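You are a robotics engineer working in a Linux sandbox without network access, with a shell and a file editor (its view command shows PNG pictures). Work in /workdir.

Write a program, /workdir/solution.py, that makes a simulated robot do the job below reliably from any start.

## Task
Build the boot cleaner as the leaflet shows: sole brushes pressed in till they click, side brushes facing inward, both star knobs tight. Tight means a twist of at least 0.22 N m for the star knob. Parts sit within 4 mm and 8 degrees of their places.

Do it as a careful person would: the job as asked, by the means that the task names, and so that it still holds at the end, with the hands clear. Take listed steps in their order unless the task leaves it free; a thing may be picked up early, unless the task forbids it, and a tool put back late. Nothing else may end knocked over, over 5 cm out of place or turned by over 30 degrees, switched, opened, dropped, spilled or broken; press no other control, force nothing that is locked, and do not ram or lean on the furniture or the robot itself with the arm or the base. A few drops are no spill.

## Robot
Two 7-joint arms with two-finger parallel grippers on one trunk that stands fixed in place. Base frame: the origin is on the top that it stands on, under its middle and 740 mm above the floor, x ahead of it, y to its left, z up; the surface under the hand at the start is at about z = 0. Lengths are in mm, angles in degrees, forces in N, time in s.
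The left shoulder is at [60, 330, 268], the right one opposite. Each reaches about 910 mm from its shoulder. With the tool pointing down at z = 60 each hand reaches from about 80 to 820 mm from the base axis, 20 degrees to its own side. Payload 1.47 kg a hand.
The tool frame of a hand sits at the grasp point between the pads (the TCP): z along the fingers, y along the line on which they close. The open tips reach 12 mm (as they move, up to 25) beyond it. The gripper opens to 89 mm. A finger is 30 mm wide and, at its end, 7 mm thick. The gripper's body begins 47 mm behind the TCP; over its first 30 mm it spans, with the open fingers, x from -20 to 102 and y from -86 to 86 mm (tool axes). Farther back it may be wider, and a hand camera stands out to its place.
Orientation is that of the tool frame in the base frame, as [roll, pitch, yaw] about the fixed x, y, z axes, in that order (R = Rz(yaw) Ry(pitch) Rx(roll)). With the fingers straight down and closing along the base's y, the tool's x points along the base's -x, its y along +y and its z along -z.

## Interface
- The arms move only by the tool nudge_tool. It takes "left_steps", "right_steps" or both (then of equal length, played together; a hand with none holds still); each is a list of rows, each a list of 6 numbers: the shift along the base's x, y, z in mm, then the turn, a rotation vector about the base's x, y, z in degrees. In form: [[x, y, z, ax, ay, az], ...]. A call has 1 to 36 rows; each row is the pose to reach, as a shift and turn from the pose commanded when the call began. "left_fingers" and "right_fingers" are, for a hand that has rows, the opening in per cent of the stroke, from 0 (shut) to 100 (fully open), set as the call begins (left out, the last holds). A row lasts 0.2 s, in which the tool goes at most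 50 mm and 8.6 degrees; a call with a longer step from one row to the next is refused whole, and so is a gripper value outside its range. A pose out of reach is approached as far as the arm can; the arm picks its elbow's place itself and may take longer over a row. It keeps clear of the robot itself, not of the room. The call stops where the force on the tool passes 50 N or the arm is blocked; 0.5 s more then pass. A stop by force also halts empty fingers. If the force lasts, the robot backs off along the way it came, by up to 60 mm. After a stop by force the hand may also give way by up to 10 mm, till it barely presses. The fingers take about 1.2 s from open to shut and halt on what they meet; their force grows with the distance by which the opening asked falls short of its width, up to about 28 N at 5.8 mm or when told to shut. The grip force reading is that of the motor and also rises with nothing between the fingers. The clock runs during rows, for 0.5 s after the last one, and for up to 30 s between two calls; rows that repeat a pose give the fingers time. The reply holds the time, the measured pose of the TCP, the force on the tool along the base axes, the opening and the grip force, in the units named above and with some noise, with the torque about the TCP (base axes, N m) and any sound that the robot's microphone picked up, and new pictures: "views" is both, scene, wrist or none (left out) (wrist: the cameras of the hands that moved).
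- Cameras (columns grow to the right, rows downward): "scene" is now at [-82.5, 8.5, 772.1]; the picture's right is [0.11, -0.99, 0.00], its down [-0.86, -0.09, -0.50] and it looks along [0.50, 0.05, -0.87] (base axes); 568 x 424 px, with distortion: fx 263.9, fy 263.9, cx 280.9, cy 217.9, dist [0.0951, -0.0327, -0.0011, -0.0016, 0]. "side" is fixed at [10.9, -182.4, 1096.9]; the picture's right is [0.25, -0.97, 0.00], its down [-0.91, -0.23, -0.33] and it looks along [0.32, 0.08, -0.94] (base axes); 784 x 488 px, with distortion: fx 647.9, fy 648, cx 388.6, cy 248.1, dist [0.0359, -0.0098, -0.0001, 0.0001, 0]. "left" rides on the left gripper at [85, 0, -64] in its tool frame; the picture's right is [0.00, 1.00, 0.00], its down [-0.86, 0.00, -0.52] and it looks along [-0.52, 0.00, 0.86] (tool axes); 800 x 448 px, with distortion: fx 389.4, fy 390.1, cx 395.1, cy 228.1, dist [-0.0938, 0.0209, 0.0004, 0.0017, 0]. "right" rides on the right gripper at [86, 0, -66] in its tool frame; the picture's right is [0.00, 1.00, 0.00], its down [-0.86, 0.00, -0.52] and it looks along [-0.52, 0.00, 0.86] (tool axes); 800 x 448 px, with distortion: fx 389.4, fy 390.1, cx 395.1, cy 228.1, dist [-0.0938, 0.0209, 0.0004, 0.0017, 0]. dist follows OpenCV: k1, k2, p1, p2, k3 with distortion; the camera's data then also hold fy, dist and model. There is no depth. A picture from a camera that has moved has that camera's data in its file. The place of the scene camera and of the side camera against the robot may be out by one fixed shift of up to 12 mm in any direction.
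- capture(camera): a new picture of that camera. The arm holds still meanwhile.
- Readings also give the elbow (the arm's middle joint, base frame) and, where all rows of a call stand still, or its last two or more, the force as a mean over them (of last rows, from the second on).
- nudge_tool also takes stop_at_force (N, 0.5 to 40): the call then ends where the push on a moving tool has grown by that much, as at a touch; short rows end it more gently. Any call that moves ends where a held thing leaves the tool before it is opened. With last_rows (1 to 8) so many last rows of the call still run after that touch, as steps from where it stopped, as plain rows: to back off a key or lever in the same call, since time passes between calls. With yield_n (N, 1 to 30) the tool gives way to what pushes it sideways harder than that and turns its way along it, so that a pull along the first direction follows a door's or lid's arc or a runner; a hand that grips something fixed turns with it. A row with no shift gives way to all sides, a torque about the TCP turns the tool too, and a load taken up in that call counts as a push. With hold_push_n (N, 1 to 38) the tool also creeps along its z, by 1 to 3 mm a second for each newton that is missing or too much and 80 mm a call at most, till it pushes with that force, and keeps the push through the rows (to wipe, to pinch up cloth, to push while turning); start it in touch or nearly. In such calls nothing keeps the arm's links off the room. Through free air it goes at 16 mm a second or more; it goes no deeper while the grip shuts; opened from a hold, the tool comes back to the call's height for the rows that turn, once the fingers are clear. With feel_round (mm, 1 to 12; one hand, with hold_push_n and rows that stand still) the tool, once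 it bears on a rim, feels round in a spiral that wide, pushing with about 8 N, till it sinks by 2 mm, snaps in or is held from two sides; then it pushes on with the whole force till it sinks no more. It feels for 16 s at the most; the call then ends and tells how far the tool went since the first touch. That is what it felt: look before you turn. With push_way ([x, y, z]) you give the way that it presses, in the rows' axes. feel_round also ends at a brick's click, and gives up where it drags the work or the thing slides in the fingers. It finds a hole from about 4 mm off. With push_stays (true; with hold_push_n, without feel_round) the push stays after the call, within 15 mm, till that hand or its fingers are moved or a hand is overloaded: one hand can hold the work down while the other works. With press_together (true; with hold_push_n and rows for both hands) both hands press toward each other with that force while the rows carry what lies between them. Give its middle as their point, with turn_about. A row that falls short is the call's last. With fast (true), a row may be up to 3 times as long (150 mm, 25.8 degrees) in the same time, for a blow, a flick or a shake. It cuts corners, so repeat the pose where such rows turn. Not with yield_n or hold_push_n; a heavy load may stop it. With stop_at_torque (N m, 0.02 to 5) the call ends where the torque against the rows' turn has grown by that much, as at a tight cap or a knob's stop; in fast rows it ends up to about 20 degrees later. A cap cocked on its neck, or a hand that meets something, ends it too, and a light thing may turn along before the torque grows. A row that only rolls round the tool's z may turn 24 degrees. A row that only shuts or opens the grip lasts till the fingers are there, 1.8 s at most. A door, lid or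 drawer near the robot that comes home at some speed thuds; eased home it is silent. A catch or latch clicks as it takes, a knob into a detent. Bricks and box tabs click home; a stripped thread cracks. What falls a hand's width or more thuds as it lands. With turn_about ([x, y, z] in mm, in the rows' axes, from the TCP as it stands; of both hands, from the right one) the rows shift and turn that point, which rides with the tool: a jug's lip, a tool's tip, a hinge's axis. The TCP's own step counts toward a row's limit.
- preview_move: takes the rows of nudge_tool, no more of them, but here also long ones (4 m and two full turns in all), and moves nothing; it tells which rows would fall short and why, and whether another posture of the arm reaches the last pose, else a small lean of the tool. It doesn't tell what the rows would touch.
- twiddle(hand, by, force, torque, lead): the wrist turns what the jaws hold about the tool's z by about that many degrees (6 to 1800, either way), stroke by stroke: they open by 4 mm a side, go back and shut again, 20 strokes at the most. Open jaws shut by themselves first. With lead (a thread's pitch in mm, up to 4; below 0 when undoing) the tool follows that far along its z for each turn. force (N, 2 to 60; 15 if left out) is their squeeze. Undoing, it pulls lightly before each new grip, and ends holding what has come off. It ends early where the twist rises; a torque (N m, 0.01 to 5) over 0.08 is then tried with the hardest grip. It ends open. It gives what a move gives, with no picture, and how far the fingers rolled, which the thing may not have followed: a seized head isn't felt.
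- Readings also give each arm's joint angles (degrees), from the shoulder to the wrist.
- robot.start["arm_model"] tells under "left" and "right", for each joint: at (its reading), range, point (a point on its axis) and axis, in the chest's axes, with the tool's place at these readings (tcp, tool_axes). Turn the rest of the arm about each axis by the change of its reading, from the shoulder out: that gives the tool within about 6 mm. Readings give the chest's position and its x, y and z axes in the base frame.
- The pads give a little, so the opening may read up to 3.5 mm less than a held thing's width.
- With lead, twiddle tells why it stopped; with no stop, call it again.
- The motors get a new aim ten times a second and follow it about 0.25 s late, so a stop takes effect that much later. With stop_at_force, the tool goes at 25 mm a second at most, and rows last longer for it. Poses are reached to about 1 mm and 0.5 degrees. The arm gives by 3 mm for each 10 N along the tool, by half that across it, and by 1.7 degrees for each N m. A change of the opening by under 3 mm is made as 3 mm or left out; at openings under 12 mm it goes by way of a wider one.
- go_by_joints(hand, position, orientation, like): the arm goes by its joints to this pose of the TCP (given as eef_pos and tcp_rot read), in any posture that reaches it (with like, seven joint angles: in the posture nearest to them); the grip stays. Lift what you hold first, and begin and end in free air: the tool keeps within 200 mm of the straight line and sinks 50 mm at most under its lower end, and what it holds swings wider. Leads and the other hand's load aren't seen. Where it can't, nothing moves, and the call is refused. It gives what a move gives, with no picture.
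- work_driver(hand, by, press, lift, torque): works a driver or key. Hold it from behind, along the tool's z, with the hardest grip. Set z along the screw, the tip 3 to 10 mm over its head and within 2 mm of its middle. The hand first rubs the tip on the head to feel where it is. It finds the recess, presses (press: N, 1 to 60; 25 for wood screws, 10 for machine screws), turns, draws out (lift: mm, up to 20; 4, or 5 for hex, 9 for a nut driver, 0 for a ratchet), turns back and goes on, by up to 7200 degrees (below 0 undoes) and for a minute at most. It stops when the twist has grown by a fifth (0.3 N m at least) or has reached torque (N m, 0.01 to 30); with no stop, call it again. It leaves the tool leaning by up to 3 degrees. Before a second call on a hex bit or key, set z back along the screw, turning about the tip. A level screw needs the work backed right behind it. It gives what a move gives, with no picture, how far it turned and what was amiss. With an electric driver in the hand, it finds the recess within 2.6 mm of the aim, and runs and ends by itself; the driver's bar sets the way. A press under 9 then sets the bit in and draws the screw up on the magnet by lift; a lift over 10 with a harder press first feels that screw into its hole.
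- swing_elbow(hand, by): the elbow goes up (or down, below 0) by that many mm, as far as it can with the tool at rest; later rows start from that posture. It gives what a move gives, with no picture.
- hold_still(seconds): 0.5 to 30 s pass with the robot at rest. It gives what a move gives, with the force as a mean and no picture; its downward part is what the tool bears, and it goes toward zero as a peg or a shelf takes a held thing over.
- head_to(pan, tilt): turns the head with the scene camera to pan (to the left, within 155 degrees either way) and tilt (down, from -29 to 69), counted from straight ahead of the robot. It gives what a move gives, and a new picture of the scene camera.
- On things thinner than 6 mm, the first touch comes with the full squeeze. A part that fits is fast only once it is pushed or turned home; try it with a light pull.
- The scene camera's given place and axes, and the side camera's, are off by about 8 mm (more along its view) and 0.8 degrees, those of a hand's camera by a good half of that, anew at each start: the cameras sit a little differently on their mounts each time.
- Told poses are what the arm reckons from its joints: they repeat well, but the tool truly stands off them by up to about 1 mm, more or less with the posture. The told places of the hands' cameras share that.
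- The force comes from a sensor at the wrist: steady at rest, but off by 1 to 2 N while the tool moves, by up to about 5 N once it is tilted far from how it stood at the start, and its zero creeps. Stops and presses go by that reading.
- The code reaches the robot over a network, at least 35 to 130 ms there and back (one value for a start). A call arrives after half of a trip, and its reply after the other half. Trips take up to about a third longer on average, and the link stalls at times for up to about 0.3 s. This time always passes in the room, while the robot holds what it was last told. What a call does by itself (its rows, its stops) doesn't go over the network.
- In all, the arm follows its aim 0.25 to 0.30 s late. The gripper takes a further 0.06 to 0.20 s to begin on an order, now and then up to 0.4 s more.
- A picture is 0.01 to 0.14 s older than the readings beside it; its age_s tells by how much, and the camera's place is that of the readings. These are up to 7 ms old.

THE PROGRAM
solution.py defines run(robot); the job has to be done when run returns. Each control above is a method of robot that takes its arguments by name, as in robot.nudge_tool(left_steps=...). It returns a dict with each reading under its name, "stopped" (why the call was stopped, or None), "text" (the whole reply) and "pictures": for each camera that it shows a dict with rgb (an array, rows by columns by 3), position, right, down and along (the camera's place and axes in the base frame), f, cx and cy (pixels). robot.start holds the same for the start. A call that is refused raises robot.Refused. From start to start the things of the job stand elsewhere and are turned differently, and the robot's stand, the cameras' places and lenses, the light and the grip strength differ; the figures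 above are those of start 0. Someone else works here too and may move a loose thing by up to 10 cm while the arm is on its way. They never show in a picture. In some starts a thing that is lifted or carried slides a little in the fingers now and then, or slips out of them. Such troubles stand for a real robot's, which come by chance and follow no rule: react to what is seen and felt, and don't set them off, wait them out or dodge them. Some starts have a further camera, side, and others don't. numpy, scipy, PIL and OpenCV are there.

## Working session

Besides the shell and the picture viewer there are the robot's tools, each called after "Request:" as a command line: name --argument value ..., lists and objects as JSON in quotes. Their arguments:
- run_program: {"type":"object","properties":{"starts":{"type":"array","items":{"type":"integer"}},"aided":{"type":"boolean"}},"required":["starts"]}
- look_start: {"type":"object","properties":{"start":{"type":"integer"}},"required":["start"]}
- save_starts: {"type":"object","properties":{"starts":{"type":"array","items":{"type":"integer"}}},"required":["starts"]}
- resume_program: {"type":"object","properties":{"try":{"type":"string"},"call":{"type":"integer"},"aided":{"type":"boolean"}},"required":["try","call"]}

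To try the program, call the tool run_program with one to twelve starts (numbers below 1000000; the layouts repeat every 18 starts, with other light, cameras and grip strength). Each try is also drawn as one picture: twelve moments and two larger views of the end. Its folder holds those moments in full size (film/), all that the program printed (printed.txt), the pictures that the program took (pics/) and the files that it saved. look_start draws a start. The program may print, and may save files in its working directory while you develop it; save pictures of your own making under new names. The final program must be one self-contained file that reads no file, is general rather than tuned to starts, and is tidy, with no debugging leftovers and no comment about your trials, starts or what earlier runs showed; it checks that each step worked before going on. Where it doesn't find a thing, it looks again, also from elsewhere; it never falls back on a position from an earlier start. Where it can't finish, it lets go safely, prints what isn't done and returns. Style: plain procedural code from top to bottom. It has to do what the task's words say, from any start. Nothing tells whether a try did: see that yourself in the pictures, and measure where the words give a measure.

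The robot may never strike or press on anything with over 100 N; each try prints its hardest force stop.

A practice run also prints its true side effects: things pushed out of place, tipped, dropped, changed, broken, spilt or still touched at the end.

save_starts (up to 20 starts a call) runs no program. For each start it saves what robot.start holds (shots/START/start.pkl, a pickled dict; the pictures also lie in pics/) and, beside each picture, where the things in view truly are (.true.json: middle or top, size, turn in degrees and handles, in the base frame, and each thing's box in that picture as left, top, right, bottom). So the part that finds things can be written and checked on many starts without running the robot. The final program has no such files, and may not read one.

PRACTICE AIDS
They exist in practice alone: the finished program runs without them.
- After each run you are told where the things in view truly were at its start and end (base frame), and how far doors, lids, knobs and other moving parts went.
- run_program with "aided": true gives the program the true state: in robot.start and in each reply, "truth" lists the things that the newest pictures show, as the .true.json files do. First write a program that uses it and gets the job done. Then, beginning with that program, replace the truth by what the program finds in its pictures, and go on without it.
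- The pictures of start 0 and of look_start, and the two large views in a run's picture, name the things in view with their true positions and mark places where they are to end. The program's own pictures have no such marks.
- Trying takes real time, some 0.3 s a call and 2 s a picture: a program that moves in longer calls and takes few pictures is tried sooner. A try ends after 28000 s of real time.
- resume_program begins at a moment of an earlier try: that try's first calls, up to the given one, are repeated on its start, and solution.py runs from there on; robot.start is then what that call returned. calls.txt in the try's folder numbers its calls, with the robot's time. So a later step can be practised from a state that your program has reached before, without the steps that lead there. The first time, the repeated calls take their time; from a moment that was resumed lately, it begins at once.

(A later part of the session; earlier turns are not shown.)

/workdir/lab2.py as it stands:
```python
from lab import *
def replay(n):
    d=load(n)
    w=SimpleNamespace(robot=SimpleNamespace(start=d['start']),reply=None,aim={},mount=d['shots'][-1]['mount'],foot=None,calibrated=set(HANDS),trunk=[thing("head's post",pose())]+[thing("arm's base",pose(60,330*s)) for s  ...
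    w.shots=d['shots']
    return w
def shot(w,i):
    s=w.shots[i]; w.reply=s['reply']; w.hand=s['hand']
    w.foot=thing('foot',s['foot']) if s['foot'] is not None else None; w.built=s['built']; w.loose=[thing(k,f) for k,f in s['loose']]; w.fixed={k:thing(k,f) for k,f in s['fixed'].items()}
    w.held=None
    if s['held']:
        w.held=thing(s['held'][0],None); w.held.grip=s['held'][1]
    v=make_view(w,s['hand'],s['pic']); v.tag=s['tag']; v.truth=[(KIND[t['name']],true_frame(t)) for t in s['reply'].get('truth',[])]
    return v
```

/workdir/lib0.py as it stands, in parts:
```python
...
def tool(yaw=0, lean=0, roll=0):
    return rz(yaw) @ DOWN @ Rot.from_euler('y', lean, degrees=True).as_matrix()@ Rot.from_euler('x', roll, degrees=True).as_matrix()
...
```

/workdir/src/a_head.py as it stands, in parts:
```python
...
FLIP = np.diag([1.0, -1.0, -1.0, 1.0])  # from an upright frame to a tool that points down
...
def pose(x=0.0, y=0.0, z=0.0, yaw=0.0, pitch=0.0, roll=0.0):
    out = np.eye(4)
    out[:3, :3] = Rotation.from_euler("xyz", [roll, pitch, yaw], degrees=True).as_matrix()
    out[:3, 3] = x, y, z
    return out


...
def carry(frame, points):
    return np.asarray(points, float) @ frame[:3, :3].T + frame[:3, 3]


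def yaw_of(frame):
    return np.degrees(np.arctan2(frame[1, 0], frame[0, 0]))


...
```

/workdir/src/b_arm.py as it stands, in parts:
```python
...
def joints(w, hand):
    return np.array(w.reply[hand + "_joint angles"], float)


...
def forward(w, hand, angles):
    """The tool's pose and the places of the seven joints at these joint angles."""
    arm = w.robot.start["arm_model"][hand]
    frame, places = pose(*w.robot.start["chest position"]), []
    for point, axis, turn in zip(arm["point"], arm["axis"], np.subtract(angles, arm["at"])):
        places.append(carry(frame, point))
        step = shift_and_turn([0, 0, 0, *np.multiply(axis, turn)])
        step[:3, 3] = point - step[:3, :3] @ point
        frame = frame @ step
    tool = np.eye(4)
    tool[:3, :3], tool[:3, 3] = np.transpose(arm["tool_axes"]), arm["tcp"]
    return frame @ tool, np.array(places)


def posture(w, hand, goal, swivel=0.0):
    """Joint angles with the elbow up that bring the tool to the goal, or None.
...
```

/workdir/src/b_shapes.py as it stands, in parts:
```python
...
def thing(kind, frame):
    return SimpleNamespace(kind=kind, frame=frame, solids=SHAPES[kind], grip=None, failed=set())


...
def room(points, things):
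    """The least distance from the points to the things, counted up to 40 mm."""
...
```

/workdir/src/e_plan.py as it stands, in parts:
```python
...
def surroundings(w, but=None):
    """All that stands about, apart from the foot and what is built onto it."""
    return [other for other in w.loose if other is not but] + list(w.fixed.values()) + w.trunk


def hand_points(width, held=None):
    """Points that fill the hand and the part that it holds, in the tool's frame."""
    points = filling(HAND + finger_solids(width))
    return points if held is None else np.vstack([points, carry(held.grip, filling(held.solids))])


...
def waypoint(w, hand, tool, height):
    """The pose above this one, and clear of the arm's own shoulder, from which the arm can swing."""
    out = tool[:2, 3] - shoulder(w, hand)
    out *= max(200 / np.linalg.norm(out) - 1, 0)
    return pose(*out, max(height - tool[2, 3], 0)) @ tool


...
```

```bash
cd /workdir; sed -n '3,200p' runs/015_start18/log.txt | cut -c1-170; tail -12 runs/015_start18/calls.txt | cut -c1-250
```

```text
 108.4 parts True sole[249 -344 163] sole[307 290 10] sole[449 451 77] mud [545 21 88] side[339 -164 -180] side[637 74 -83] rain[157 -6 151] rain[319 -249 4] star[179 -14
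 108.4 PLAN sole brush [449 451] ('left', 20) sw 0 w 66 awk False
 138.0     reply l [457.0 481.0 180.0] err [0.7 -0.9 0.6 0.0 0.2 -0.0] F [-0.3 0.3 -0.4] o 65.6   
 142.8   look 20 see_part 
 142.8   see_part True [4.90 -0.85 0.00 0.00 0.00 -1.12] 0.68
 149.3   look 21 take 
 151.5   look 22 note_grip 
 151.5   note_grip 0.68
 154.5  take True [-3.51 -0.17 -0.19 -0.20 0.10 0.00]
 155.6     reply l [414.7 58.4 194.7] err [0.5 1.1 -0.3 -0.1 0.0 0.3] F [-0.3 0.3 -1.3] o 41.9   
 160.0   look 23 build_in TRUE-held [-1.5 0.4 -0.3] z [-0.3 -0.3]
 160.0    grip fit [-6.05 -0.00 -3.40 -0.00 2.59 -0.00]
 160.0   see_grip True [0.00 0.00 -0.00 0.00 -0.00 0.00] 0.88
 160.0   see_foot True [0.23 -0.14 -0.10 0.00 0.00 0.00] 0.83
 162.7   look 24 lower_into TRUE-held [-2.3 0.2 0.0] z [0.1 -0.1]
 162.7    grip fit [-0.43 -0.00 11.10 0.00 6.48 -0.00]
 162.7   see_grip True [0.00 0.00 -0.00 0.00 -0.00 0.00] 0.89
 162.7   see_foot True [-0.26 0.28 0.39 0.00 0.00 -0.17] 0.68
 163.9     reply l [414.3 56.6 51.9] err [0.1 -0.7 7.4 -0.2 0.0 -0.1] F [0.6 0.0 -0.4] o 41.9 stopped in row 9 (left hand): the force on the tool changed by as much  
 167.2   look 25 lower_into TRUE-held [-1.8 0.6 1.1] z [0.1 2.1]
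 167.2    grip fit [-1.28 0.00 9.64 0.00 6.54 -0.00]
 167.2   see_grip True [0.00 0.00 -0.00 0.00 -0.00 0.00] 0.87
 167.2   see_foot True [0.36 -0.20 0.20 0.00 0.00 0.04] 0.75
 168.3     reply l [415.1 56.8 50.1] err [0.6 -0.3 5.4 -0.1 0.2 0.1] F [1.6 -2.2 -1.1] o 41.9 stopped in row 9 (left hand): the force on the tool changed by as much  
 170.7  lower_into True 14.8 [0 0]
 176.3     reply l [379.0 60.8 75.9] err [-0.2 0.9 7.8 0.5 -0.0 0.1] F [-0.2 0.6 0.1] o 0.0 stopped in row 9 (left hand): the force on the tool changed by as much  
 178.8     reply l [378.9 60.8 74.4] err [0.0 0.0 0.0 0.0 0.0 0.0] F [-10.2 8.6 26.1] o 0.0  heard: snap 
 181.4     reply l [378.6 59.9 79.5] err [-0.6 -0.0 -10.6 -0.0 -0.1 -0.0] F [-0.2 0.5 -0.6] o 0.0   
 182.4  press_home True
 182.4 PLAN sole brush [307 290] ('left', 20) sw 0 w 66 awk False
 189.3   look 26 see_part 
 189.3   see_part True [4.01 1.37 0.00 0.00 0.00 0.11] 0.78
 195.7   look 27 take 
 197.8   look 28 note_grip 
 197.8   note_grip 0.78
 200.9  take True [-4.12 0.56 0.18 0.00 0.20 -0.00]
 202.1     reply l [418.9 113.1 195.9] err [-0.6 0.8 0.8 -0.1 -0.1 0.2] F [-0.2 0.5 -1.3] o 41.9   
 206.2   look 29 build_in TRUE-held [-0.2 -0.6 -0.3] z [-0.3 0.7]
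 206.2    grip fit [-2.59 0.00 0.57 -0.00 2.48 0.00]
 206.2   see_grip True [-0.00 0.00 0.00 0.00 -0.00 -0.00] 0.72
 206.2   see_foot True [0.05 0.04 -0.37 0.00 0.00 0.17] 0.81
 208.8   look 30 lower_into TRUE-held [-0.5 -0.6 -0.3] z [-0.2 -0.5]
 208.8    grip fit [-3.79 -0.00 0.64 -0.00 4.04 0.00]
 208.8   see_grip True [-0.00 0.00 0.00 0.00 -0.00 -0.00] 0.90
 208.8   see_foot True [-0.41 0.12 0.43 0.00 0.00 -0.15] 0.73
 210.1     reply l [419.5 112.3 47.9] err [0.4 -0.2 3.5 -0.1 0.0 0.2] F [-0.4 0.2 0.0] o 41.9 stopped in row 10 (left hand): the force on the tool changed by as muc  
 212.6  lower_into True 12.8 [0 56]
 217.7     reply l [383.3 116.4 75.8] err [0.0 0.5 7.7 -0.1 -0.2 0.2] F [-0.1 0.3 0.6] o 0.0 stopped in row 9 (left hand): the force on the tool changed by as much  
 220.1     reply l [383.5 116.0 74.5] err [0.0 0.0 0.0 0.0 0.0 0.0] F [-10.8 5.4 25.9] o 0.0  heard: snap 
 222.7     reply l [382.0 115.6 78.4] err [-1.3 -0.3 -11.7 0.0 -0.0 -0.1] F [-0.4 0.6 -0.5] o 0.0   
 223.8  press_home True
 223.8 PLAN sole brush [249 -344] ('right', 50) sw 168 w 66 awk False
 237.8   look 31 see_part 
 237.8   see_part True [-2.98 -2.38 0.00 0.00 0.00 -3.00] 0.90
 239.3     reply r [281.5 -353.9 50.0] err [-1.3 -0.3 15.3 0.1 0.2 0.2] F [-0.3 -0.1 0.4] o 65.9 stopped in row 21 (right hand): the force on the tool changed by as mu  
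 244.1     reply r [284.0 -353.5 145.6] err [1.2 0.1 0.9 0.2 -0.3 -0.3] F [0.3 0.1 -0.3] o 65.9   
 245.7  take False 
 245.7 PLAN sole brush [253 -343] ('right', 50) sw 168 w 66 awk False
 250.3   look 32 see_part 
 250.3   see_part True [16.46 54.49 0.00 0.00 0.00 -2.18] 0.70
 250.3  take False 
 250.3 PLAN sole brush [219 -388] ('right', 50) sw 168 w 66 awk False
 255.1   look 33 see_part 
 255.1   see_part True [-0.87 3.34 0.00 0.00 0.00 0.05] 0.85
 261.6   look 34 take 
 263.8   look 35 note_grip 
 263.8   note_grip 0.79
 266.8  take True [4.12 0.52 0.18 0.10 -0.20 0.00]
 270.4   travel failed right [410 2 195]
 270.4 SPOT [205 120] 0
 274.2   travel failed right [216 154 145]
 277.0   travel failed right [220 -770 400]
205 263.9 s capture
206 265.2 s nudge_tool
207 266.8 s nudge_tool
208 267.9 s nudge_tool
209 269.0 s nudge_tool
210 270.4 s nudge_tool
211 272.2 s nudge_tool
212 273.2 s nudge_tool
213 274.2 s nudge_tool
214 275.1 s nudge_tool
215 276.1 s nudge_tool
216 277.0 s nudge_tool
```

```bash
cd /workdir; grep -v "grip fit\|see_grip\|see_foot" runs/015_start19/log.txt | sed -n '3,130p' | cut -c1-150
```

```text
 114.5 calib left [-1.34 -5.00 -3.85 0.21 -0.58 -0.15] [308.5 3.9 11.2] 0.86
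 114.5 parts True sole[225 -200 164] sole[252 290 0] sole[270 218 9] mud [478 89 82] side[423 -281 64] side[548 130 -99] rain[65 158 111] rain[237 -34
 114.5 PLAN sole brush [225 -200] ('left', 50) sw 0 w 66 awk False
 148.0   look 20 see_part 
 148.0   see_part True [0.58 1.06 0.00 0.00 0.00 0.38] 0.79
 154.8   look 21 take 
 157.2   look 22 note_grip 
 157.2   note_grip 0.82
 160.2  take True [-0.32 -0.53 -0.09 0.20 -0.10 0.00]
 161.3     reply l [336.3 -29.5 200.5] err [-3.3 -38.9 5.6 -1.0 0.2 -4.7] F [0.3 0.1 -0.4] o 4.7 stopped (left hand): the held thing left the tool; th
 162.9 take_reply raised Lost('the sole brush slipped out of the fingers')
 162.9 travel raised Lost('the sole brush slipped out of the fingers')
 162.9     reply l [335.0 -32.4 200.5] err [-1.3 -2.9 0.0 0.1 -0.1 -0.4] F [0.0 -0.2 0.2] o 0.0   
 216.9 parts True sole[252 290 0] sole[270 218 8] sole[390 47 -5] mud [478 89 82] side[424 -280 64] side[548 129 -99] rain[65 158 111] rain[237 -343 1
 216.9 PLAN sole brush [390 47] ('right', 20) sw 0 w 66 awk False
 243.8   look 33 see_part 
 243.8   see_part True [-27.25 -9.44 0.00 0.00 0.00 -15.09] 0.54
 243.8  take False 
 243.8 PLAN sole brush [270 218] ('left', 20) sw 0 w 52 awk False
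 261.2   look 34 see_part 
 261.2   see_part True [-0.26 -0.11 0.00 0.00 0.00 -0.22] 0.86
 267.7   look 35 take 
 269.9   look 36 note_grip 
 269.9   note_grip 0.74
 271.3     reply l [300.3 222.4 145.5] err [-0.7 0.5 0.8 -0.1 -0.1 -0.0] F [0.2 0.0 -1.0] o 41.9   
 272.9  take True [1.12 0.40 -0.45 0.10 0.00 0.00]
 278.6   look 37 build_in TRUE-held [1.2 -0.6 0.1] z [0.1 0.1]
 278.6     reply l [279.1 -3.3 67.8] err [0.9 -1.4 2.7 0.0 -0.7 -0.1] F [0.6 -1.9 3.2] o 41.9   
 281.3   look 38 lower_into TRUE-held [3.7 0.6 9.0] z [-10.2 28.1]
 282.7     reply l [278.7 -2.3 59.6] err [-0.1 -0.7 15.0 -0.6 -0.0 -0.1] F [0.8 -2.6 -0.1] o 41.9 stopped in row 2 (left hand): the force on the tool 
 284.6   look 39 lower_into TRUE-held [3.9 -0.3 10.4] z [-10.9 31.8]
 285.7     reply l [279.2 -2.3 58.9] err [0.3 -0.5 14.3 0.1 0.4 0.4] F [0.8 -2.5 -0.2] o 41.9 stopped in row 3 (left hand): the force on the tool chan
 287.7     reply l [278.5 -1.9 60.9] err [0.6 0.1 1.6 -0.3 0.1 0.3] F [1.8 -4.4 0.0] o 41.9   
 288.6     reply l [277.9 -2.3 59.2] err [0.0 -0.3 14.6 -0.3 -0.1 0.2] F [1.4 -2.7 -0.1] o 41.9 stopped in row 4 (left hand): the force on the tool ch
 291.6     reply l [278.1 -2.5 59.2] err [-0.5 0.3 14.6 -0.1 0.3 -0.1] F [0.4 -3.2 -1.9] o 41.9 stopped in row 3 (left hand): the force on the tool ch
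 293.9   look 40 lower_into TRUE-held [4.2 -0.6 10.4] z [-12.5 32.2]
 295.1     reply l [279.5 -2.1 59.3] err [0.1 0.2 14.9 0.2 0.1 -0.1] F [0.0 -2.4 0.2] o 41.9 stopped in row 3 (left hand): the force on the tool chang
 297.2   look 41 lower_into TRUE-held [4.7 -0.1 10.5] z [-12.4 32.3]
 298.3     reply l [279.8 -1.9 59.4] err [-0.3 -0.4 14.7 0.2 -0.1 0.1] F [0.1 -2.9 0.4] o 41.9 stopped in row 3 (left hand): the force on the tool cha
 301.1     reply l [279.4 -1.4 59.7] err [0.1 -0.7 15.0 -0.4 -0.3 0.2] F [0.7 -1.8 -1.5] o 41.9 stopped in row 3 (left hand): the force on the tool ch
 303.1     reply l [278.4 -1.8 60.2] err [0.2 -0.9 0.8 -0.1 -0.0 0.2] F [1.6 -3.2 -2.2] o 41.9   
 304.1     reply l [278.8 -2.0 59.2] err [0.6 -1.1 14.5 0.2 0.2 0.2] F [0.5 -1.0 0.2] o 41.9 stopped in row 3 (left hand): the force on the tool chang
 306.3   look 42 lower_into TRUE-held [4.9 0.0 10.3] z [-11.5 32.2]
 306.3     reply l [277.7 -1.6 60.2] err [1.0 0.3 0.8 -0.5 -0.5 -0.1] F [2.0 -3.0 -0.8] o 41.9   
 307.4     reply l [276.8 -2.0 59.3] err [0.1 -0.1 14.6 -0.5 -0.4 0.0] F [0.2 -0.6 0.6] o 41.9 stopped in row 3 (left hand): the force on the tool cha
 309.3   look 43 lower_into TRUE-held [5.1 -0.0 9.7] z [-11.6 31.9]
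 309.3     reply l [276.9 -2.2 59.8] err [-0.4 1.1 0.5 0.2 0.0 -0.0] F [0.7 -1.5 -1.1] o 41.9   
 310.4     reply l [276.8 -2.6 59.2] err [-0.5 0.7 14.6 0.3 0.2 -0.0] F [0.2 -0.2 0.7] o 41.9 stopped in row 2 (left hand): the force on the tool chan
 313.2     reply l [278.7 -3.8 59.1] err [0.4 0.1 14.5 0.3 0.2 -0.1] F [0.1 0.6 0.3] o 41.9 stopped in row 3 (left hand): the force on the tool change
 316.0     reply l [279.4 -3.3 59.0] err [0.0 0.7 14.4 -0.3 -0.3 -0.1] F [0.1 0.5 0.2] o 41.9 stopped in row 3 (left hand): the force on the tool chan
 318.0   look 44 lower_into TRUE-held [4.6 -0.7 9.8] z [-11.9 31.5]
 319.1     reply l [280.4 -3.4 59.0] err [0.1 -0.0 14.3 0.3 0.3 -0.2] F [0.1 0.4 0.5] o 41.9 stopped in row 3 (left hand): the force on the tool chang
 321.1   look 45 lower_into TRUE-held [4.6 -0.5 10.6] z [-11.1 31.4]
 322.2     reply l [280.2 -2.8 58.7] err [-0.6 -0.3 14.1 -0.2 -0.1 0.3] F [0.2 0.1 -0.3] o 41.9 stopped in row 3 (left hand): the force on the tool ch
 325.1     reply l [280.9 -2.1 58.9] err [0.0 -0.7 14.3 -0.3 -0.2 -0.2] F [0.3 0.0 0.0] o 41.9 stopped in row 3 (left hand): the force on the tool cha
 327.2     reply l [281.0 -1.4 60.2] err [0.6 -1.1 0.9 -0.3 0.0 0.1] F [1.2 -4.4 -2.3] o 41.9   
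 328.0     reply l [281.3 -1.5 60.1] err [0.9 -1.2 15.5 -0.1 0.1 0.0] F [1.4 -2.7 -1.4] o 41.9 stopped in row 3 (left hand): the force on the tool cha
 330.1   look 46 lower_into TRUE-held [4.6 -0.5 9.9] z [-10.8 31.7]
 330.1     reply l [281.0 -1.1 60.8] err [1.4 -1.7 1.5 -0.6 -0.2 0.2] F [3.3 -5.8 -1.4] o 41.9   
 331.2     reply l [281.1 -0.9 59.8] err [1.5 -1.5 15.2 -0.4 -0.1 0.5] F [-0.1 -0.7 -0.4] o 41.9 stopped in row 3 (left hand): the force on the tool c
 333.3   look 47 lower_into TRUE-held [4.6 0.0 10.8] z [-11.0 32.5]
 333.3     reply l [278.7 -1.7 60.9] err [0.5 -2.1 1.7 -0.3 -0.5 0.2] F [2.0 -3.2 -1.3] o 41.9   
 334.4     reply l [278.5 -1.8 59.8] err [0.3 -2.2 15.3 -0.1 -0.3 0.2] F [1.1 -2.6 -1.3] o 41.9 stopped in row 4 (left hand): the force on the tool ch
 336.7     reply l [278.4 -1.6 60.1] err [1.2 -1.5 0.9 -0.7 -0.2 -0.1] F [1.9 -7.4 -2.4] o 41.9   
 337.6     reply l [278.6 -1.7 58.9] err [1.4 -1.6 14.4 -0.5 0.1 -0.2] F [0.2 -0.4 0.1] o 41.9 stopped in row 4 (left hand): the force on the tool cha
 340.6     reply l [276.9 -2.5 58.6] err [0.3 -1.4 14.1 -0.2 0.1 -0.1] F [0.2 -1.0 0.5] o 41.9 stopped in row 4 (left hand): the force on the tool cha
 342.8  lower_into False 24.9 [0 0]
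 342.8 SPOT [530 307] 0
 342.8     reply l [275.7 -0.4 195.2] err [-1.2 2.1 0.1 0.3 -0.1 0.2] F [0.0 0.0 -0.3] o 41.9   
 349.3   look 48 put_down TRUE-held [3.7 -0.7 10.0] z [-11.7 31.7]
 353.9     reply l [561.1 305.1 46.9] err [0.3 0.0 16.8 0.1 -0.2 -0.2] F [-0.4 0.1 0.5] o 41.9 stopped in row 5 (left hand): the force on the tool cha
 358.8 PLAN sole brush [530 307] ('left', 20) sw 0 w 66 awk False
 364.9   look 49 see_part 
 364.9   see_part True [0.55 0.45 0.00 0.00 0.00 -0.24] 0.83
 371.5   look 50 take 
 373.6   look 51 note_grip 
 373.6   note_grip 0.66
 375.1     reply l [562.4 306.1 145.1] err [-0.1 0.4 0.4 0.1 -0.1 0.0] F [-0.1 -0.2 0.0] o 28.5 stopped in row 5 (left hand): the held thing left the 
 376.8 take_reply raised Lost('the sole brush slipped out of the fingers')
 376.8 take raised Lost('the sole brush slipped out of the fingers')
 428.6 parts True sole[252 295 -1] sole[528 312 177] sole[397 51 168] mud [478 89 82] side[424 -280 64] side[548 129 -99] rain[237 -343 164] rain[64 1
 428.6 PLAN sole brush [528 312] ('left', 50) sw 0 w 66 awk False
 461.3   look 62 see_part 
 461.3   see_part True [-0.12 1.93 0.00 0.00 0.00 -0.49] 0.84
 467.8   look 63 take 
 470.2   look 64 note_grip 
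 470.2   note_grip 0.69
 474.0  take True [1.20 -0.25 -0.71 0.00 0.10 -0.00]
 479.1   look 65 build_in TRUE-held [-3.3 -0.1 0.5] z [-0.2 0.3]
 479.1     reply l [275.6 -2.5 66.6] err [-0.5 -0.3 1.3 0.2 -0.3 -0.2] F [-1.0 -1.7 2.8] o 41.9   
 481.8   look 66 lower_into TRUE-held [-3.4 0.0 0.5] z [-4.1 5.2]
 483.1     reply l [277.2 -2.6 54.5] err [0.9 -0.3 9.8 0.1 -0.4 0.0] F [-0.1 -0.5 1.1] o 41.9 stopped in row 7 (left hand): the force on the tool chan
 486.1   look 67 lower_into TRUE-held [-3.9 -0.2 5.5] z [-7.4 17.4]
 487.2     reply l [276.4 -1.5 59.2] err [0.2 0.9 14.3 0.2 -0.2 0.1] F [3.0 0.4 -0.8] o 41.9 stopped in row 3 (left hand): the force on the tool chang
 490.1     reply l [277.1 -2.4 56.3] err [-0.2 -0.3 11.4 -0.3 0.3 0.1] F [3.1 -0.1 -1.4] o 41.9 stopped in row 5 (left hand): the force on the tool ch
 491.7     reply l [275.9 -2.9 60.4] err [-1.2 -0.5 -0.3 0.1 0.2 -0.0] F [0.2 -0.1 -0.8] o 41.9   
 493.4     reply l [277.3 -2.3 55.6] err [0.7 -1.0 10.7 -0.3 0.4 0.1] F [2.8 -0.7 -0.7] o 41.9 stopped in row 6 (left hand): the force on the tool cha
 495.1     reply l [275.4 -1.6 60.7] err [-1.9 0.7 -0.1 0.1 0.2 -0.0] F [0.0 -0.2 -0.6] o 41.9   
 496.1   look 68 lower_into TRUE-held [-4.0 0.2 5.9] z [-5.3 17.2]
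 497.2     reply l [275.9 -0.3 59.4] err [0.3 1.0 14.4 0.3 -0.3 -0.0] F [3.0 0.1 -0.7] o 41.9 stopped in row 4 (left hand): the force on the tool chan
 498.7     reply l [274.3 -0.8 61.7] err [-1.6 -0.5 1.1 -0.1 0.1 -0.0] F [2.9 0.2 -0.1] o 41.9   
 499.6   look 69 lower_into TRUE-held [-4.0 0.4 5.5] z [-7.2 18.2]
 499.6     reply l [274.7 -2.0 61.3] err [-0.5 0.5 1.8 0.2 -0.2 -0.1] F [3.7 2.7 2.5] o 41.9   
 500.7     reply l [275.2 -2.5 60.7] err [0.0 -0.0 15.9 0.0 -0.2 0.0] F [2.7 0.0 0.3] o 41.9 stopped in row 3 (left hand): the force on the tool chang
 502.6     reply l [275.4 -2.7 60.6] err [-0.5 0.6 1.1 0.0 0.3 0.2] F [3.4 2.0 2.2] o 41.9   
 503.4     reply l [275.6 -3.2 60.9] err [-0.3 0.1 16.1 0.1 0.2 -0.2] F [2.6 0.3 -0.2] o 41.9 stopped in row 3 (left hand): the force on the tool chan
 506.3     reply l [276.6 -2.9 58.7] err [-0.4 0.2 13.9 -0.0 0.2 0.0] F [3.3 0.4 -1.4] o 41.9 stopped in row 3 (left hand): the force on the tool chan
 507.5     reply l [275.4 -3.5 60.8] err [-1.2 -0.6 0.2 0.0 -0.1 0.1] F [2.1 0.7 -0.2] o 41.9   
 508.4   look 70 lower_into TRUE-held [-4.1 0.1 5.6] z [-6.3 17.4]
 508.4     reply l [277.0 -1.9 60.1] err [-1.3 -0.1 0.4 -0.0 0.2 0.0] F [0.1 0.0 -0.6] o 41.9   
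 509.5     reply l [277.4 -2.7 54.2] err [-0.9 -0.9 9.2 0.0 -0.1 0.0] F [0.3 0.1 0.7] o 41.9 stopped in row 7 (left hand): the force on the tool chang
 512.4   look 71 lower_into TRUE-held [-3.8 -0.0 5.2] z [-6.8 18.2]
 513.5     reply l [277.4 -0.6 58.5] err [-0.6 0.3 13.8 -0.0 0.0 0.1] F [0.0 0.1 0.3] o 41.9 stopped in row 3 (left hand): the force on the tool chang
 516.3     reply l [277.3 -0.6 58.2] err [0.2 -0.3 13.5 -0.0 0.0 0.1] F [0.2 0.0 0.9] o 41.9 stopped in row 4 (left hand): the force on the tool chang
 519.3     reply l [276.0 0.0 58.3] err [0.1 0.2 13.6 -0.0 0.0 0.1] F [0.3 0.1 0.7] o 41.9 stopped in row 4 (left hand): the force on the tool changed
 521.4   look 72 lower_into TRUE-held [-4.7 -0.4 5.1] z [-6.9 18.1]
 522.5     reply l [276.0 -0.5 58.7] err [1.2 -0.0 13.7 0.0 -0.2 0.1] F [3.1 0.6 -0.4] o 41.9 stopped in row 4 (left hand): the force on the tool chan
 523.9     reply l [274.7 -0.2 60.8] err [-1.3 0.3 0.3 -0.1 0.1 -0.1] F [0.6 -0.3 -0.5] o 41.9   
 524.7   look 73 lower_into TRUE-held [-4.5 -0.1 5.4] z [-6.4 17.3]
 524.7     reply l [275.2 -1.1 60.6] err [1.0 0.6 1.1 -0.0 0.2 -0.2] F [4.1 2.3 2.0] o 41.9   
 525.8     reply l [273.4 -1.9 60.5] err [-0.8 -0.2 15.7 -0.1 0.3 -0.3] F [0.3 -0.5 -0.2] o 41.9 stopped in row 3 (left hand): the force on the tool c
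 528.7     reply l [274.1 -2.8 59.5] err [-0.0 0.1 14.7 -0.1 -0.1 0.1] F [-0.1 -0.2 -0.6] o 41.9 stopped in row 4 (left hand): the force on the tool c
 531.7     reply l [274.1 -3.9 58.9] err [-0.5 -0.0 14.1 -0.2 -0.0 0.2] F [0.4 0.1 0.4] o 41.9 stopped in row 3 (left hand): the force on the tool cha
 533.6   look 74 lower_into TRUE-held [-3.5 0.2 4.5] z [-4.3 13.4]
 535.0     reply l [275.9 -4.1 58.7] err [0.2 0.2 13.7 0.1 -0.1 -0.2] F [0.3 -0.1 0.5] o 41.9 stopped in row 3 (left hand): the force on the tool chan
 537.0   look 75 lower_into TRUE-held [-3.8 0.6 4.0] z [-3.8 12.9]
 538.1     reply l [278.0 -3.7 55.4] err [1.1 0.7 10.5 0.1 -0.1 -0.1] F [1.2 0.4 -0.1] o 41.9 stopped in row 5 (left hand): the force on the tool chan
 539.8     reply l [276.6 -4.9 61.0] err [-1.4 -1.2 0.4 -0.1 -0.0 -0.0] F [0.3 -0.2 -0.3] o 41.9   
```

View /workdir/runs/015_start19/film.png

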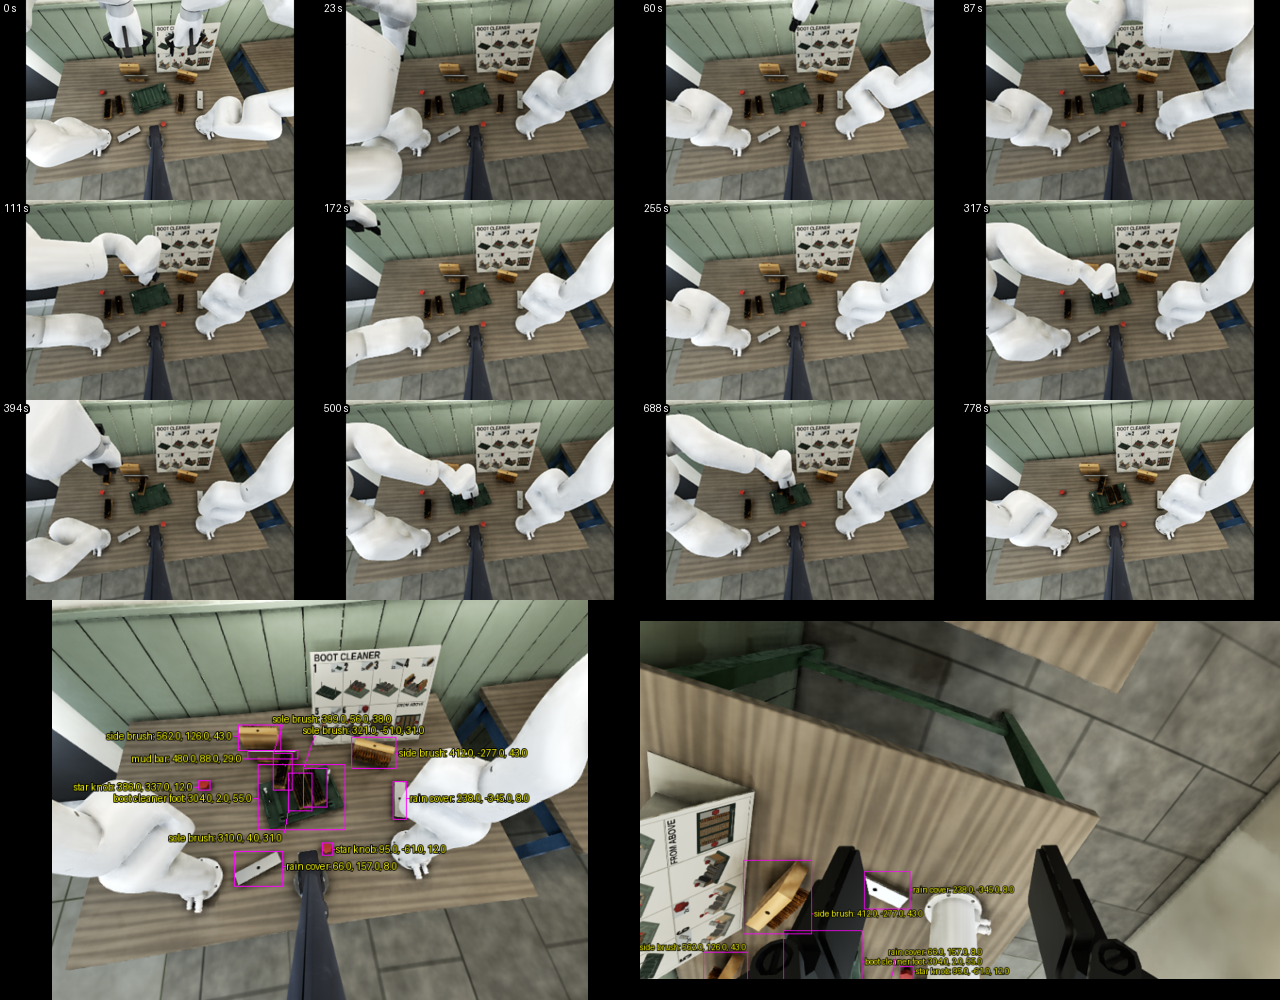

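```bash
cd /workdir; for n in 20 21; do echo == $n; grep -v "grip fit\|see_grip\|see_foot\|note_grip\|look .* take\|look .* see_part" runs/015_start$n/log.txt | sed -n '4,70p' | cut -c1-135 | sed 's/stopped in row/row/; s/(left hand)//; s/(right hand)//; s/the force on the tool.*/F/'; done
```

```text
== 20
 119.1 PLAN sole brush [139 -21] ('left', 50) sw 0 w 66 awk False
 151.1   see_part True [-0.25 -1.16 0.00 0.00 0.00 0.01] 0.73
 163.1  take True [0.02 0.51 0.25 0.10 0.00 -0.00]
 168.2   look 23 build_in TRUE-held [0.6 0.2 -3.8] z [-8.7 1.1]
 170.8   look 24 lower_into TRUE-held [1.2 -0.4 -3.1] z [-9.0 1.7]
 172.1     reply l [411.2 -21.4 53.6] err [0.5 -0.1 9.8 0.0 0.4 -0.2] F [0.0 -0.4 -1.1] o 42.0 row 6 : the force 
 174.9   look 25 lower_into TRUE-held [0.7 -0.3 -3.4] z [-8.3 1.4]
 176.0     reply l [410.8 -21.1 52.3] err [-0.1 0.3 8.4 -0.1 0.0 0.0] F [0.5 -0.1 -1.4] o 42.0 row 8 : the force 
 180.0     reply l [410.1 -20.6 53.8] err [0.3 0.7 9.9 -0.2 -0.8 0.2] F [2.6 -0.7 -1.4] o 42.0 row 5 : the force 
 181.7     reply l [408.8 -21.3 59.6] err [-1.3 -0.7 -0.4 0.2 0.4 0.0] F [0.3 0.1 -1.1] o 42.0   
 182.9     reply l [408.7 -23.6 58.3] err [-1.6 -1.3 -0.3 0.2 0.5 -0.3] F [0.4 -0.2 -1.3] o 42.0   
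 183.7     reply l [410.3 -22.9 55.7] err [-0.0 -0.6 11.8 0.0 0.6 0.0] F [2.5 0.0 -0.6] o 42.0 row 5 : the force 
 185.3     reply l [409.4 -24.0 60.2] err [-0.9 -1.1 0.9 0.5 -0.1 -0.0] F [0.1 -0.1 -1.3] o 42.0   
 186.1   look 26 lower_into TRUE-held [1.3 -0.8 -2.1] z [-3.3 -0.8]
 187.2     reply l [411.5 -21.8 50.0] err [-0.8 0.4 6.2 0.3 0.1 -0.4] F [0.0 0.3 -0.6] o 42.0 row 9 : the force o
 189.6  lower_into True 15.5 [0 0]
 195.2     reply l [379.8 -21.2 75.5] err [0.1 -0.8 7.8 -0.2 -0.2 0.0] F [-0.1 0.2 0.6] o 0.0 row 9 : the force o
 197.7     reply l [379.7 -21.1 74.0] err [0.0 0.0 0.0 0.0 0.0 0.0] F [-9.0 9.9 26.0] o 0.0  heard: snap 
 200.3     reply l [379.9 -19.9 77.9] err [0.2 0.5 -11.8 -0.2 -0.3 0.0] F [0.3 -0.1 0.0] o 0.0   
 201.5  press_home True
 201.5 PLAN sole brush [316 280] ('left', 20) sw 0 w 66 awk False
 207.2   see_part True [4.22 -0.54 0.00 0.00 0.00 -0.24] 0.80
 217.3 take_reply raised Lost('the sole brush slipped out of the fingers')
 217.3 take raised Lost('the sole brush slipped out of the fingers')
 240.4   travel failed left [480 60 390]
 241.4     reply l [221.4 769.1 399.6] err [1.4 -0.9 -0.4 0.0 0.1 -0.3] F [0.0 -0.1 -1.2] o 36.0   
 269.7 parts False sole[307 -461 132] mud [554 5 77] side[472 -290 -85] side[506 259 -125] rain[264 -256 165] star[172 -129 -32] star[3
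 294.4   travel failed right [520 -480 390]
 322.5   travel failed left [520 480 390]
 338.6 parts False sole[306 -461 132] mud [554 5 77] side[472 -290 -85] side[506 259 -125] rain[264 -256 165] rain[112 144 155] star[17
 338.6 PLAN sole brush [306 -461] ('right', 50) sw 0 w 66 awk False
 370.4   see_part True [0.55 0.02 0.00 0.00 0.00 -0.20] 0.80
 371.8     reply r [326.9 -484.3 57.6] err [-0.7 0.3 22.9 -0.0 -0.1 0.0] F [-0.1 0.8 1.2] o 66.0 row 19 : the fo
 377.9  take False 
 377.9 PLAN sole brush [306 -461] ('right', 50) sw 0 w 66 awk False
 381.2   see_part True [-57.83 -20.24 0.00 0.00 0.00 0.77] 0.92
 381.2  take False 
 381.2 PLAN sole brush [360 -490] ('right', 50) sw 0 w 66 awk False
 385.6   see_part True [-14.23 -0.11 0.00 0.00 0.00 -0.04] 0.88
 385.6  take False 
 385.6 PLAN sole brush [370 -500] ('right', 50) sw 0 w 66 awk False
 389.7   see_part True [-3.73 -0.18 0.00 0.00 0.00 0.01] 0.86
 401.4  take True [3.27 -0.19 0.25 -0.20 0.00 -0.00]
 407.2   look 53 build_in TRUE-held [0.1 -0.0 -0.1] z [-0.0 -0.2]
 409.9   look 54 lower_into TRUE-held [-0.2 0.2 0.1] z [0.1 0.1]
 411.2     reply r [411.5 -77.9 47.6] err [1.1 0.1 4.1 0.2 -0.1 0.0] F [1.1 0.0 0.2] o 42.0 row 9 : the force on
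 413.7  lower_into True 13.3 [0 -56]
 418.3     reply r [373.7 -76.6 89.4] err [-1.5 -0.4 0.0 -0.0 -0.2 0.0] F [-0.2 0.2 0.0] o 0.0   
 419.4     reply r [374.1 -76.4 75.5] err [-1.1 -0.2 8.1 0.0 -0.0 0.0] F [-0.5 -0.2 0.3] o 0.0 row 9 : the force
 421.7     reply r [374.4 -76.3 74.3] err [0.0 0.0 0.0 0.0 0.0 0.0] F [-10.1 -7.9 26.5] o 0.0  heard: snap 
 424.4     reply r [374.4 -76.3 78.4] err [-0.8 -0.1 -11.0 -0.0 -0.1 0.0] F [-0.1 0.3 -0.5] o 0.0   
 425.4  press_home True
== 21
 115.9 PLAN sole brush [387 564] ('left', 20) sw 0 w 66 awk False
 148.5   see_part True [4.18 0.29 0.00 0.00 0.00 -0.77] 0.79
 160.8  take True [-2.53 -0.83 -0.31 -0.10 -0.10 -0.00]
 165.2   look 23 build_in TRUE-held [-2.1 0.9 -0.1] z [0.1 0.7]
 167.9   look 24 lower_into TRUE-held [-2.5 1.2 0.2] z [0.4 -0.0]
 169.3     reply l [402.9 165.0 48.1] err [1.0 -0.6 3.4 -0.4 -0.3 0.3] F [1.1 -2.5 0.0] o 42.0 row 10 : the force
 171.9  lower_into True 12.5 [0 0]
 171.9     reply l [402.3 166.1 47.5] err [-0.6 1.1 -0.6 0.4 0.2 -0.3] F [0.1 -0.4 -0.3] o 48.3   
 173.5     reply l [401.4 166.0 98.2] err [-1.5 1.0 0.1 0.4 0.1 -0.3] F [0.1 -0.3 0.0] o 48.3   
 175.0     reply l [401.4 166.0 98.2] err [-1.5 1.0 0.1 0.4 0.2 -0.4] F [0.5 0.1 -0.3] o 0.0   
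 176.4     reply l [365.9 166.2 90.0] err [-1.4 0.4 -0.1 0.6 0.1 -0.1] F [0.5 -0.1 0.0] o 0.0   
 177.5     reply l [366.8 166.6 76.5] err [-0.5 0.8 8.4 0.6 0.2 -0.1] F [0.2 0.1 1.0] o 0.0 row 9 : the force on 
 180.0     reply l [367.6 165.9 75.2] err [0.0 0.0 0.0 0.0 0.0 0.0] F [-9.1 4.2 26.3] o 0.0  heard: snap 
 182.6     reply l [365.5 167.1 79.4] err [-1.8 1.3 -10.7 -0.2 0.4 -0.0] F [0.1 -0.3 -0.1] o 0.0   
 183.7  press_home True
 183.7 PLAN sole brush [359 -255] ('right', 50) sw 0 w 66 awk False
 186.4     reply l [221.3 769.7 400.4] err [1.3 -0.3 0.4 -0.1 -0.1 -0.1] F [0.6 -0.3 -0.2] o 0.0   
 197.0   see_part True [0.30 0.11 0.00 0.00 0.00 -0.09] 0.89
 209.2  take True [-0.68 -0.09 -0.09 -0.20 -0.10 -0.00]
 210.6     reply r [398.1 108.0 194.6] err [1.1 -1.0 -0.7 0.1 -0.0 0.2] F [0.2 0.0 -0.8] o 42.0   
 215.0   look 28 build_in TRUE-held [1.6 -0.3 0.2] z [0.2 0.2]
 217.8   look 29 lower_into TRUE-held [1.9 0.0 -0.8] z [-0.7 -1.0]
 219.1     reply r [396.5 108.4 47.9] err [0.7 0.8 4.1 0.1 -0.0 0.2] F [0.9 0.5 0.9] o 42.0 row 10 : the force o
 221.8  lower_into True 13.4 [0 -56]
 226.0     reply r [363.7 107.6 89.4] err [-0.9 -0.9 0.1 -0.1 -0.1 -0.4] F [0.2 0.1 0.3] o 0.0   
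 227.1     reply r [364.2 107.8 75.7] err [-0.4 -0.7 8.4 -0.1 -0.1 -0.4] F [0.1 -0.2 0.8] o 0.0 row 9 : the forc
 229.4     reply r [365.8 110.0 74.4] err [0.0 0.0 0.0 0.0 0.0 0.0] F [-5.3 -8.0 25.7] o 0.0  heard: snap 
 232.1     reply r [362.4 106.2 74.5] err [-2.2 -2.3 -14.8 -0.3 0.2 0.2] F [0.7 0.1 1.0] o 0.0   
 233.2  press_home True
 233.2 PLAN sole brush [240 382] ('left', 50) sw -168 w 66 awk False
 235.9     reply r [221.5 -769.5 399.9] err [1.5 0.5 -0.1 0.0 -0.1 0.2] F [0.1 -0.1 0.1] o 0.0   
 249.8   see_part True [1.49 -0.25 0.00 0.00 0.00 -0.33] 0.92
 261.9  take True [0.87 -0.61 -0.06 -0.10 0.20 0.00]
 265.9   travel failed left [401 219 194]
 265.9 SPOT [330 395] 0
 270.0   travel failed left [362 402 145]
 273.1   travel failed left [220 770 400]
```

```bash
cd /workdir; cat > t11.py <<'E'
from lab2 import *
for n,i,goal in (('18',35,pose(410,2,195,-4)@FLIP),('21',32,pose(401,219,194,-1)@FLIP)):
    w=replay(n); v=shot(w,i); h=v.hand
    print(n,v.tag,h,joints(w,h), v.tool[:3,3], yaw_of(v.tool))
    held=thing('sole brush',None); held.grip=FLIP@pose(-32,0,-30)
    pts=hand_points(42,held); others=surroundings(w)+[w.foot]
    others=[o for o in others if np.linalg.norm(o.frame[:2,3]-v.tool[:2,3])>60]
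    for floor in (160,220,300):
        a=waypoint(w,h,v.tool,floor+33); qa=posture(w,h,a,np.sign(joints(w,h)[4])*168)
        b=waypoint(w,h,goal,floor+33); qb=posture(w,h,b,0)
        print(floor,qa,qb)
        P=[forward(w,h,q)[0] for q in np.linspace(qa,qb,16)]
        print(np.array([room(carry(t,pts),others) for t in P]).round(0))
        print(np.array([t[:3,3] for t in P]).T.round(0)); print(np.degrees(np.arccos([-t[2,2] for t in P])).round(0))
print(w.robot.start['arm_model']['left']['range'])
E
python3 t11.py
```

```text
18 note_grip right [  78.2  -15.3  -87.8  156.   146.5  -28.5 -137.5] [ 247.9 -403.9   34.6] -21.899999999999995
160 [  14.08  -23.69  -26.23  143.7   168.    -58.14 -161.94] [ 43.55   4.34  -0.02 117.43   0.    58.23  47.52]
[ 32.  40.  40.  40.  23.  -3. -16. -16. -16. -11.  21.  24.  40.  40.  40.  40.]
[[ 248.  297.  355.  418.  481.  536.  579.  606.  615.  605.  580.  545.  505.  465.  433.  410.]
 [-404. -443. -468. -473. -456. -418. -361. -291. -216. -143.  -79.  -29.    3.   18.   16.    2.]
 [ 193.  194.  207.  230.  258.  286.  310.  327.  333.  329.  314.  292.  265.  238.  213.  195.]]
[ 0. 13. 25. 36. 45. 52. 57. 59. 58. 55. 50. 43. 34. 23. 12. nan]
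220 [  15.89  -27.48  -25.    136.31  168.    -69.14 -160.4 ] [ 43.59   1.56  -0.07 110.98   0.    67.46  47.52]
[32. 40. 40. 40. 40. 17. 34. 40. 40. 40. 40. 40. 40. 40. 40. 40.]
[[ 248.  302.  365.  431.  496.  553.  596.  621.  627.  615.  587.  548.  505.  465.  432.  410.]
 [-404. -444. -470. -476. -459. -419. -358. -283. -202. -124.  -56.   -5.   25.   34.   25.    2.]
 [ 253.  254.  271.  300.  335.  372.  403.  425.  433.  427.  408.  378.  343.  307.  275.  253.]]
[ 0. 15. 29. 41. 52. 60. 66. 69. 68. 65. 58. 49. 39. 27. 14. nan]
300 [  20.62  -29.    -25.23  123.91  168.    -82.67 -158.37] [43.66  0.66 -0.14 98.93  0.   80.41 47.52]
[32. 40. 40. 40. 40. 40. 40. 40. 40. 40. 40. 40. 40. 40. 40. 40.]
[[ 248.  310.  378.  447.  513.  568.  609.  630.  632.  615.  584.  543.  501.  461.  430.  410.]
 [-404. -442. -468. -476. -459. -416. -351. -270. -182.  -98.  -26.   25.   52.   55.   36.    2.]
 [ 333.  334.  355.  392.  439.  488.  531.  560.  571.  563.  536.  496.  448.  400.  360.  333.]]
[ 0. 17. 32. 47. 60. 71. 78. 82. 82. 77. 69. 58. 45. 31. 16. nan]
21 note_grip left [-125.7  -11.2  105.1  151.7 -156.1  -27.6  124.4] [269.6 375.5  34.6] -13.699999999999998
160 [ -50.83  -20.95   29.66  141.21 -168.    -57.99  136.99] [ 18.   -19.25   0.02 142.19   0.    57.06  17.01]
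[40. 40. 40. 32. 40. 40. 40. 40. 40. 40. 40. 40. 40. 40. 40. 40.]
[[270. 325. 378. 427. 470. 506. 533. 552. 563. 564. 557. 542. 517. 485. 446. 401.]
 [375. 339. 307. 281. 264. 256. 257. 264. 275. 287. 296. 299. 293. 278. 253. 219.]
 [193. 190. 200. 218. 243. 268. 291. 308. 316. 315. 303. 284. 259. 233. 210. 194.]]
[nan 12. 24. 34. 43. 50. 55. 58. 58. 55. 50. 43. 34. 24. 12. nan]
220 [ -51.75  -24.74   27.74  133.98 -168.    -68.86  135.64] [ 18.   -22.5    0.02 134.93   0.    67.56  17.01]
[40. 40. 40. 40. 40. 40. 40. 40. 40. 40. 40. 40. 40. 40. 40. 40.]
[[270. 331. 390. 444. 489. 526. 554. 572. 582. 583. 575. 559. 533. 497. 453. 401.]
 [375. 340. 307. 280. 261. 253. 256. 267. 282. 299. 311. 315. 308. 289. 258. 219.]
 [253. 250. 263. 288. 320. 354. 385. 408. 418. 415. 399. 371. 338. 303. 273. 253.]]
[nan 14. 27. 40. 50. 59. 65. 68. 68. 65. 59. 50. 40. 27. 14. nan]
300 [ -56.01  -26.4    27.79  121.73 -168.    -82.37  133.88] [ 18.   -23.35   0.02 122.52   0.    80.82  17.01]
[40. 40. 40. 40. 40. 40. 40. 40. 40. 40. 40. 40. 40. 40. 40. 40.]
[[270. 338. 403. 461. 508. 545. 570. 586. 594. 595. 588. 572. 547. 510. 461. 401.]
 [375. 344. 310. 280. 259. 250. 254. 270. 292. 314. 331. 336. 327. 302. 264. 219.]
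 [333. 330. 346. 379. 423. 470. 512. 542. 556. 551. 527. 490. 444. 397. 358. 333.]]
[nan 16. 31. 46. 59. 70. 77. 82. 82. 77. 70. 59. 46. 31. 16. nan]
[[-175.0, 175.0], [-116.0, 118.0], [-175.0, 175.0], [-3.0, 181.0], [-175.0, 175.0], [-95.0, 178.0], [-175.0, 175.0]]/workdir/t11.py:14: RuntimeWarning: invalid value encountered in arccos
  print(np.array([t[:3,3] for t in P]).T.round(0)); print(np.degrees(np.arccos([-t[2,2] for t in P])).round(0))
```

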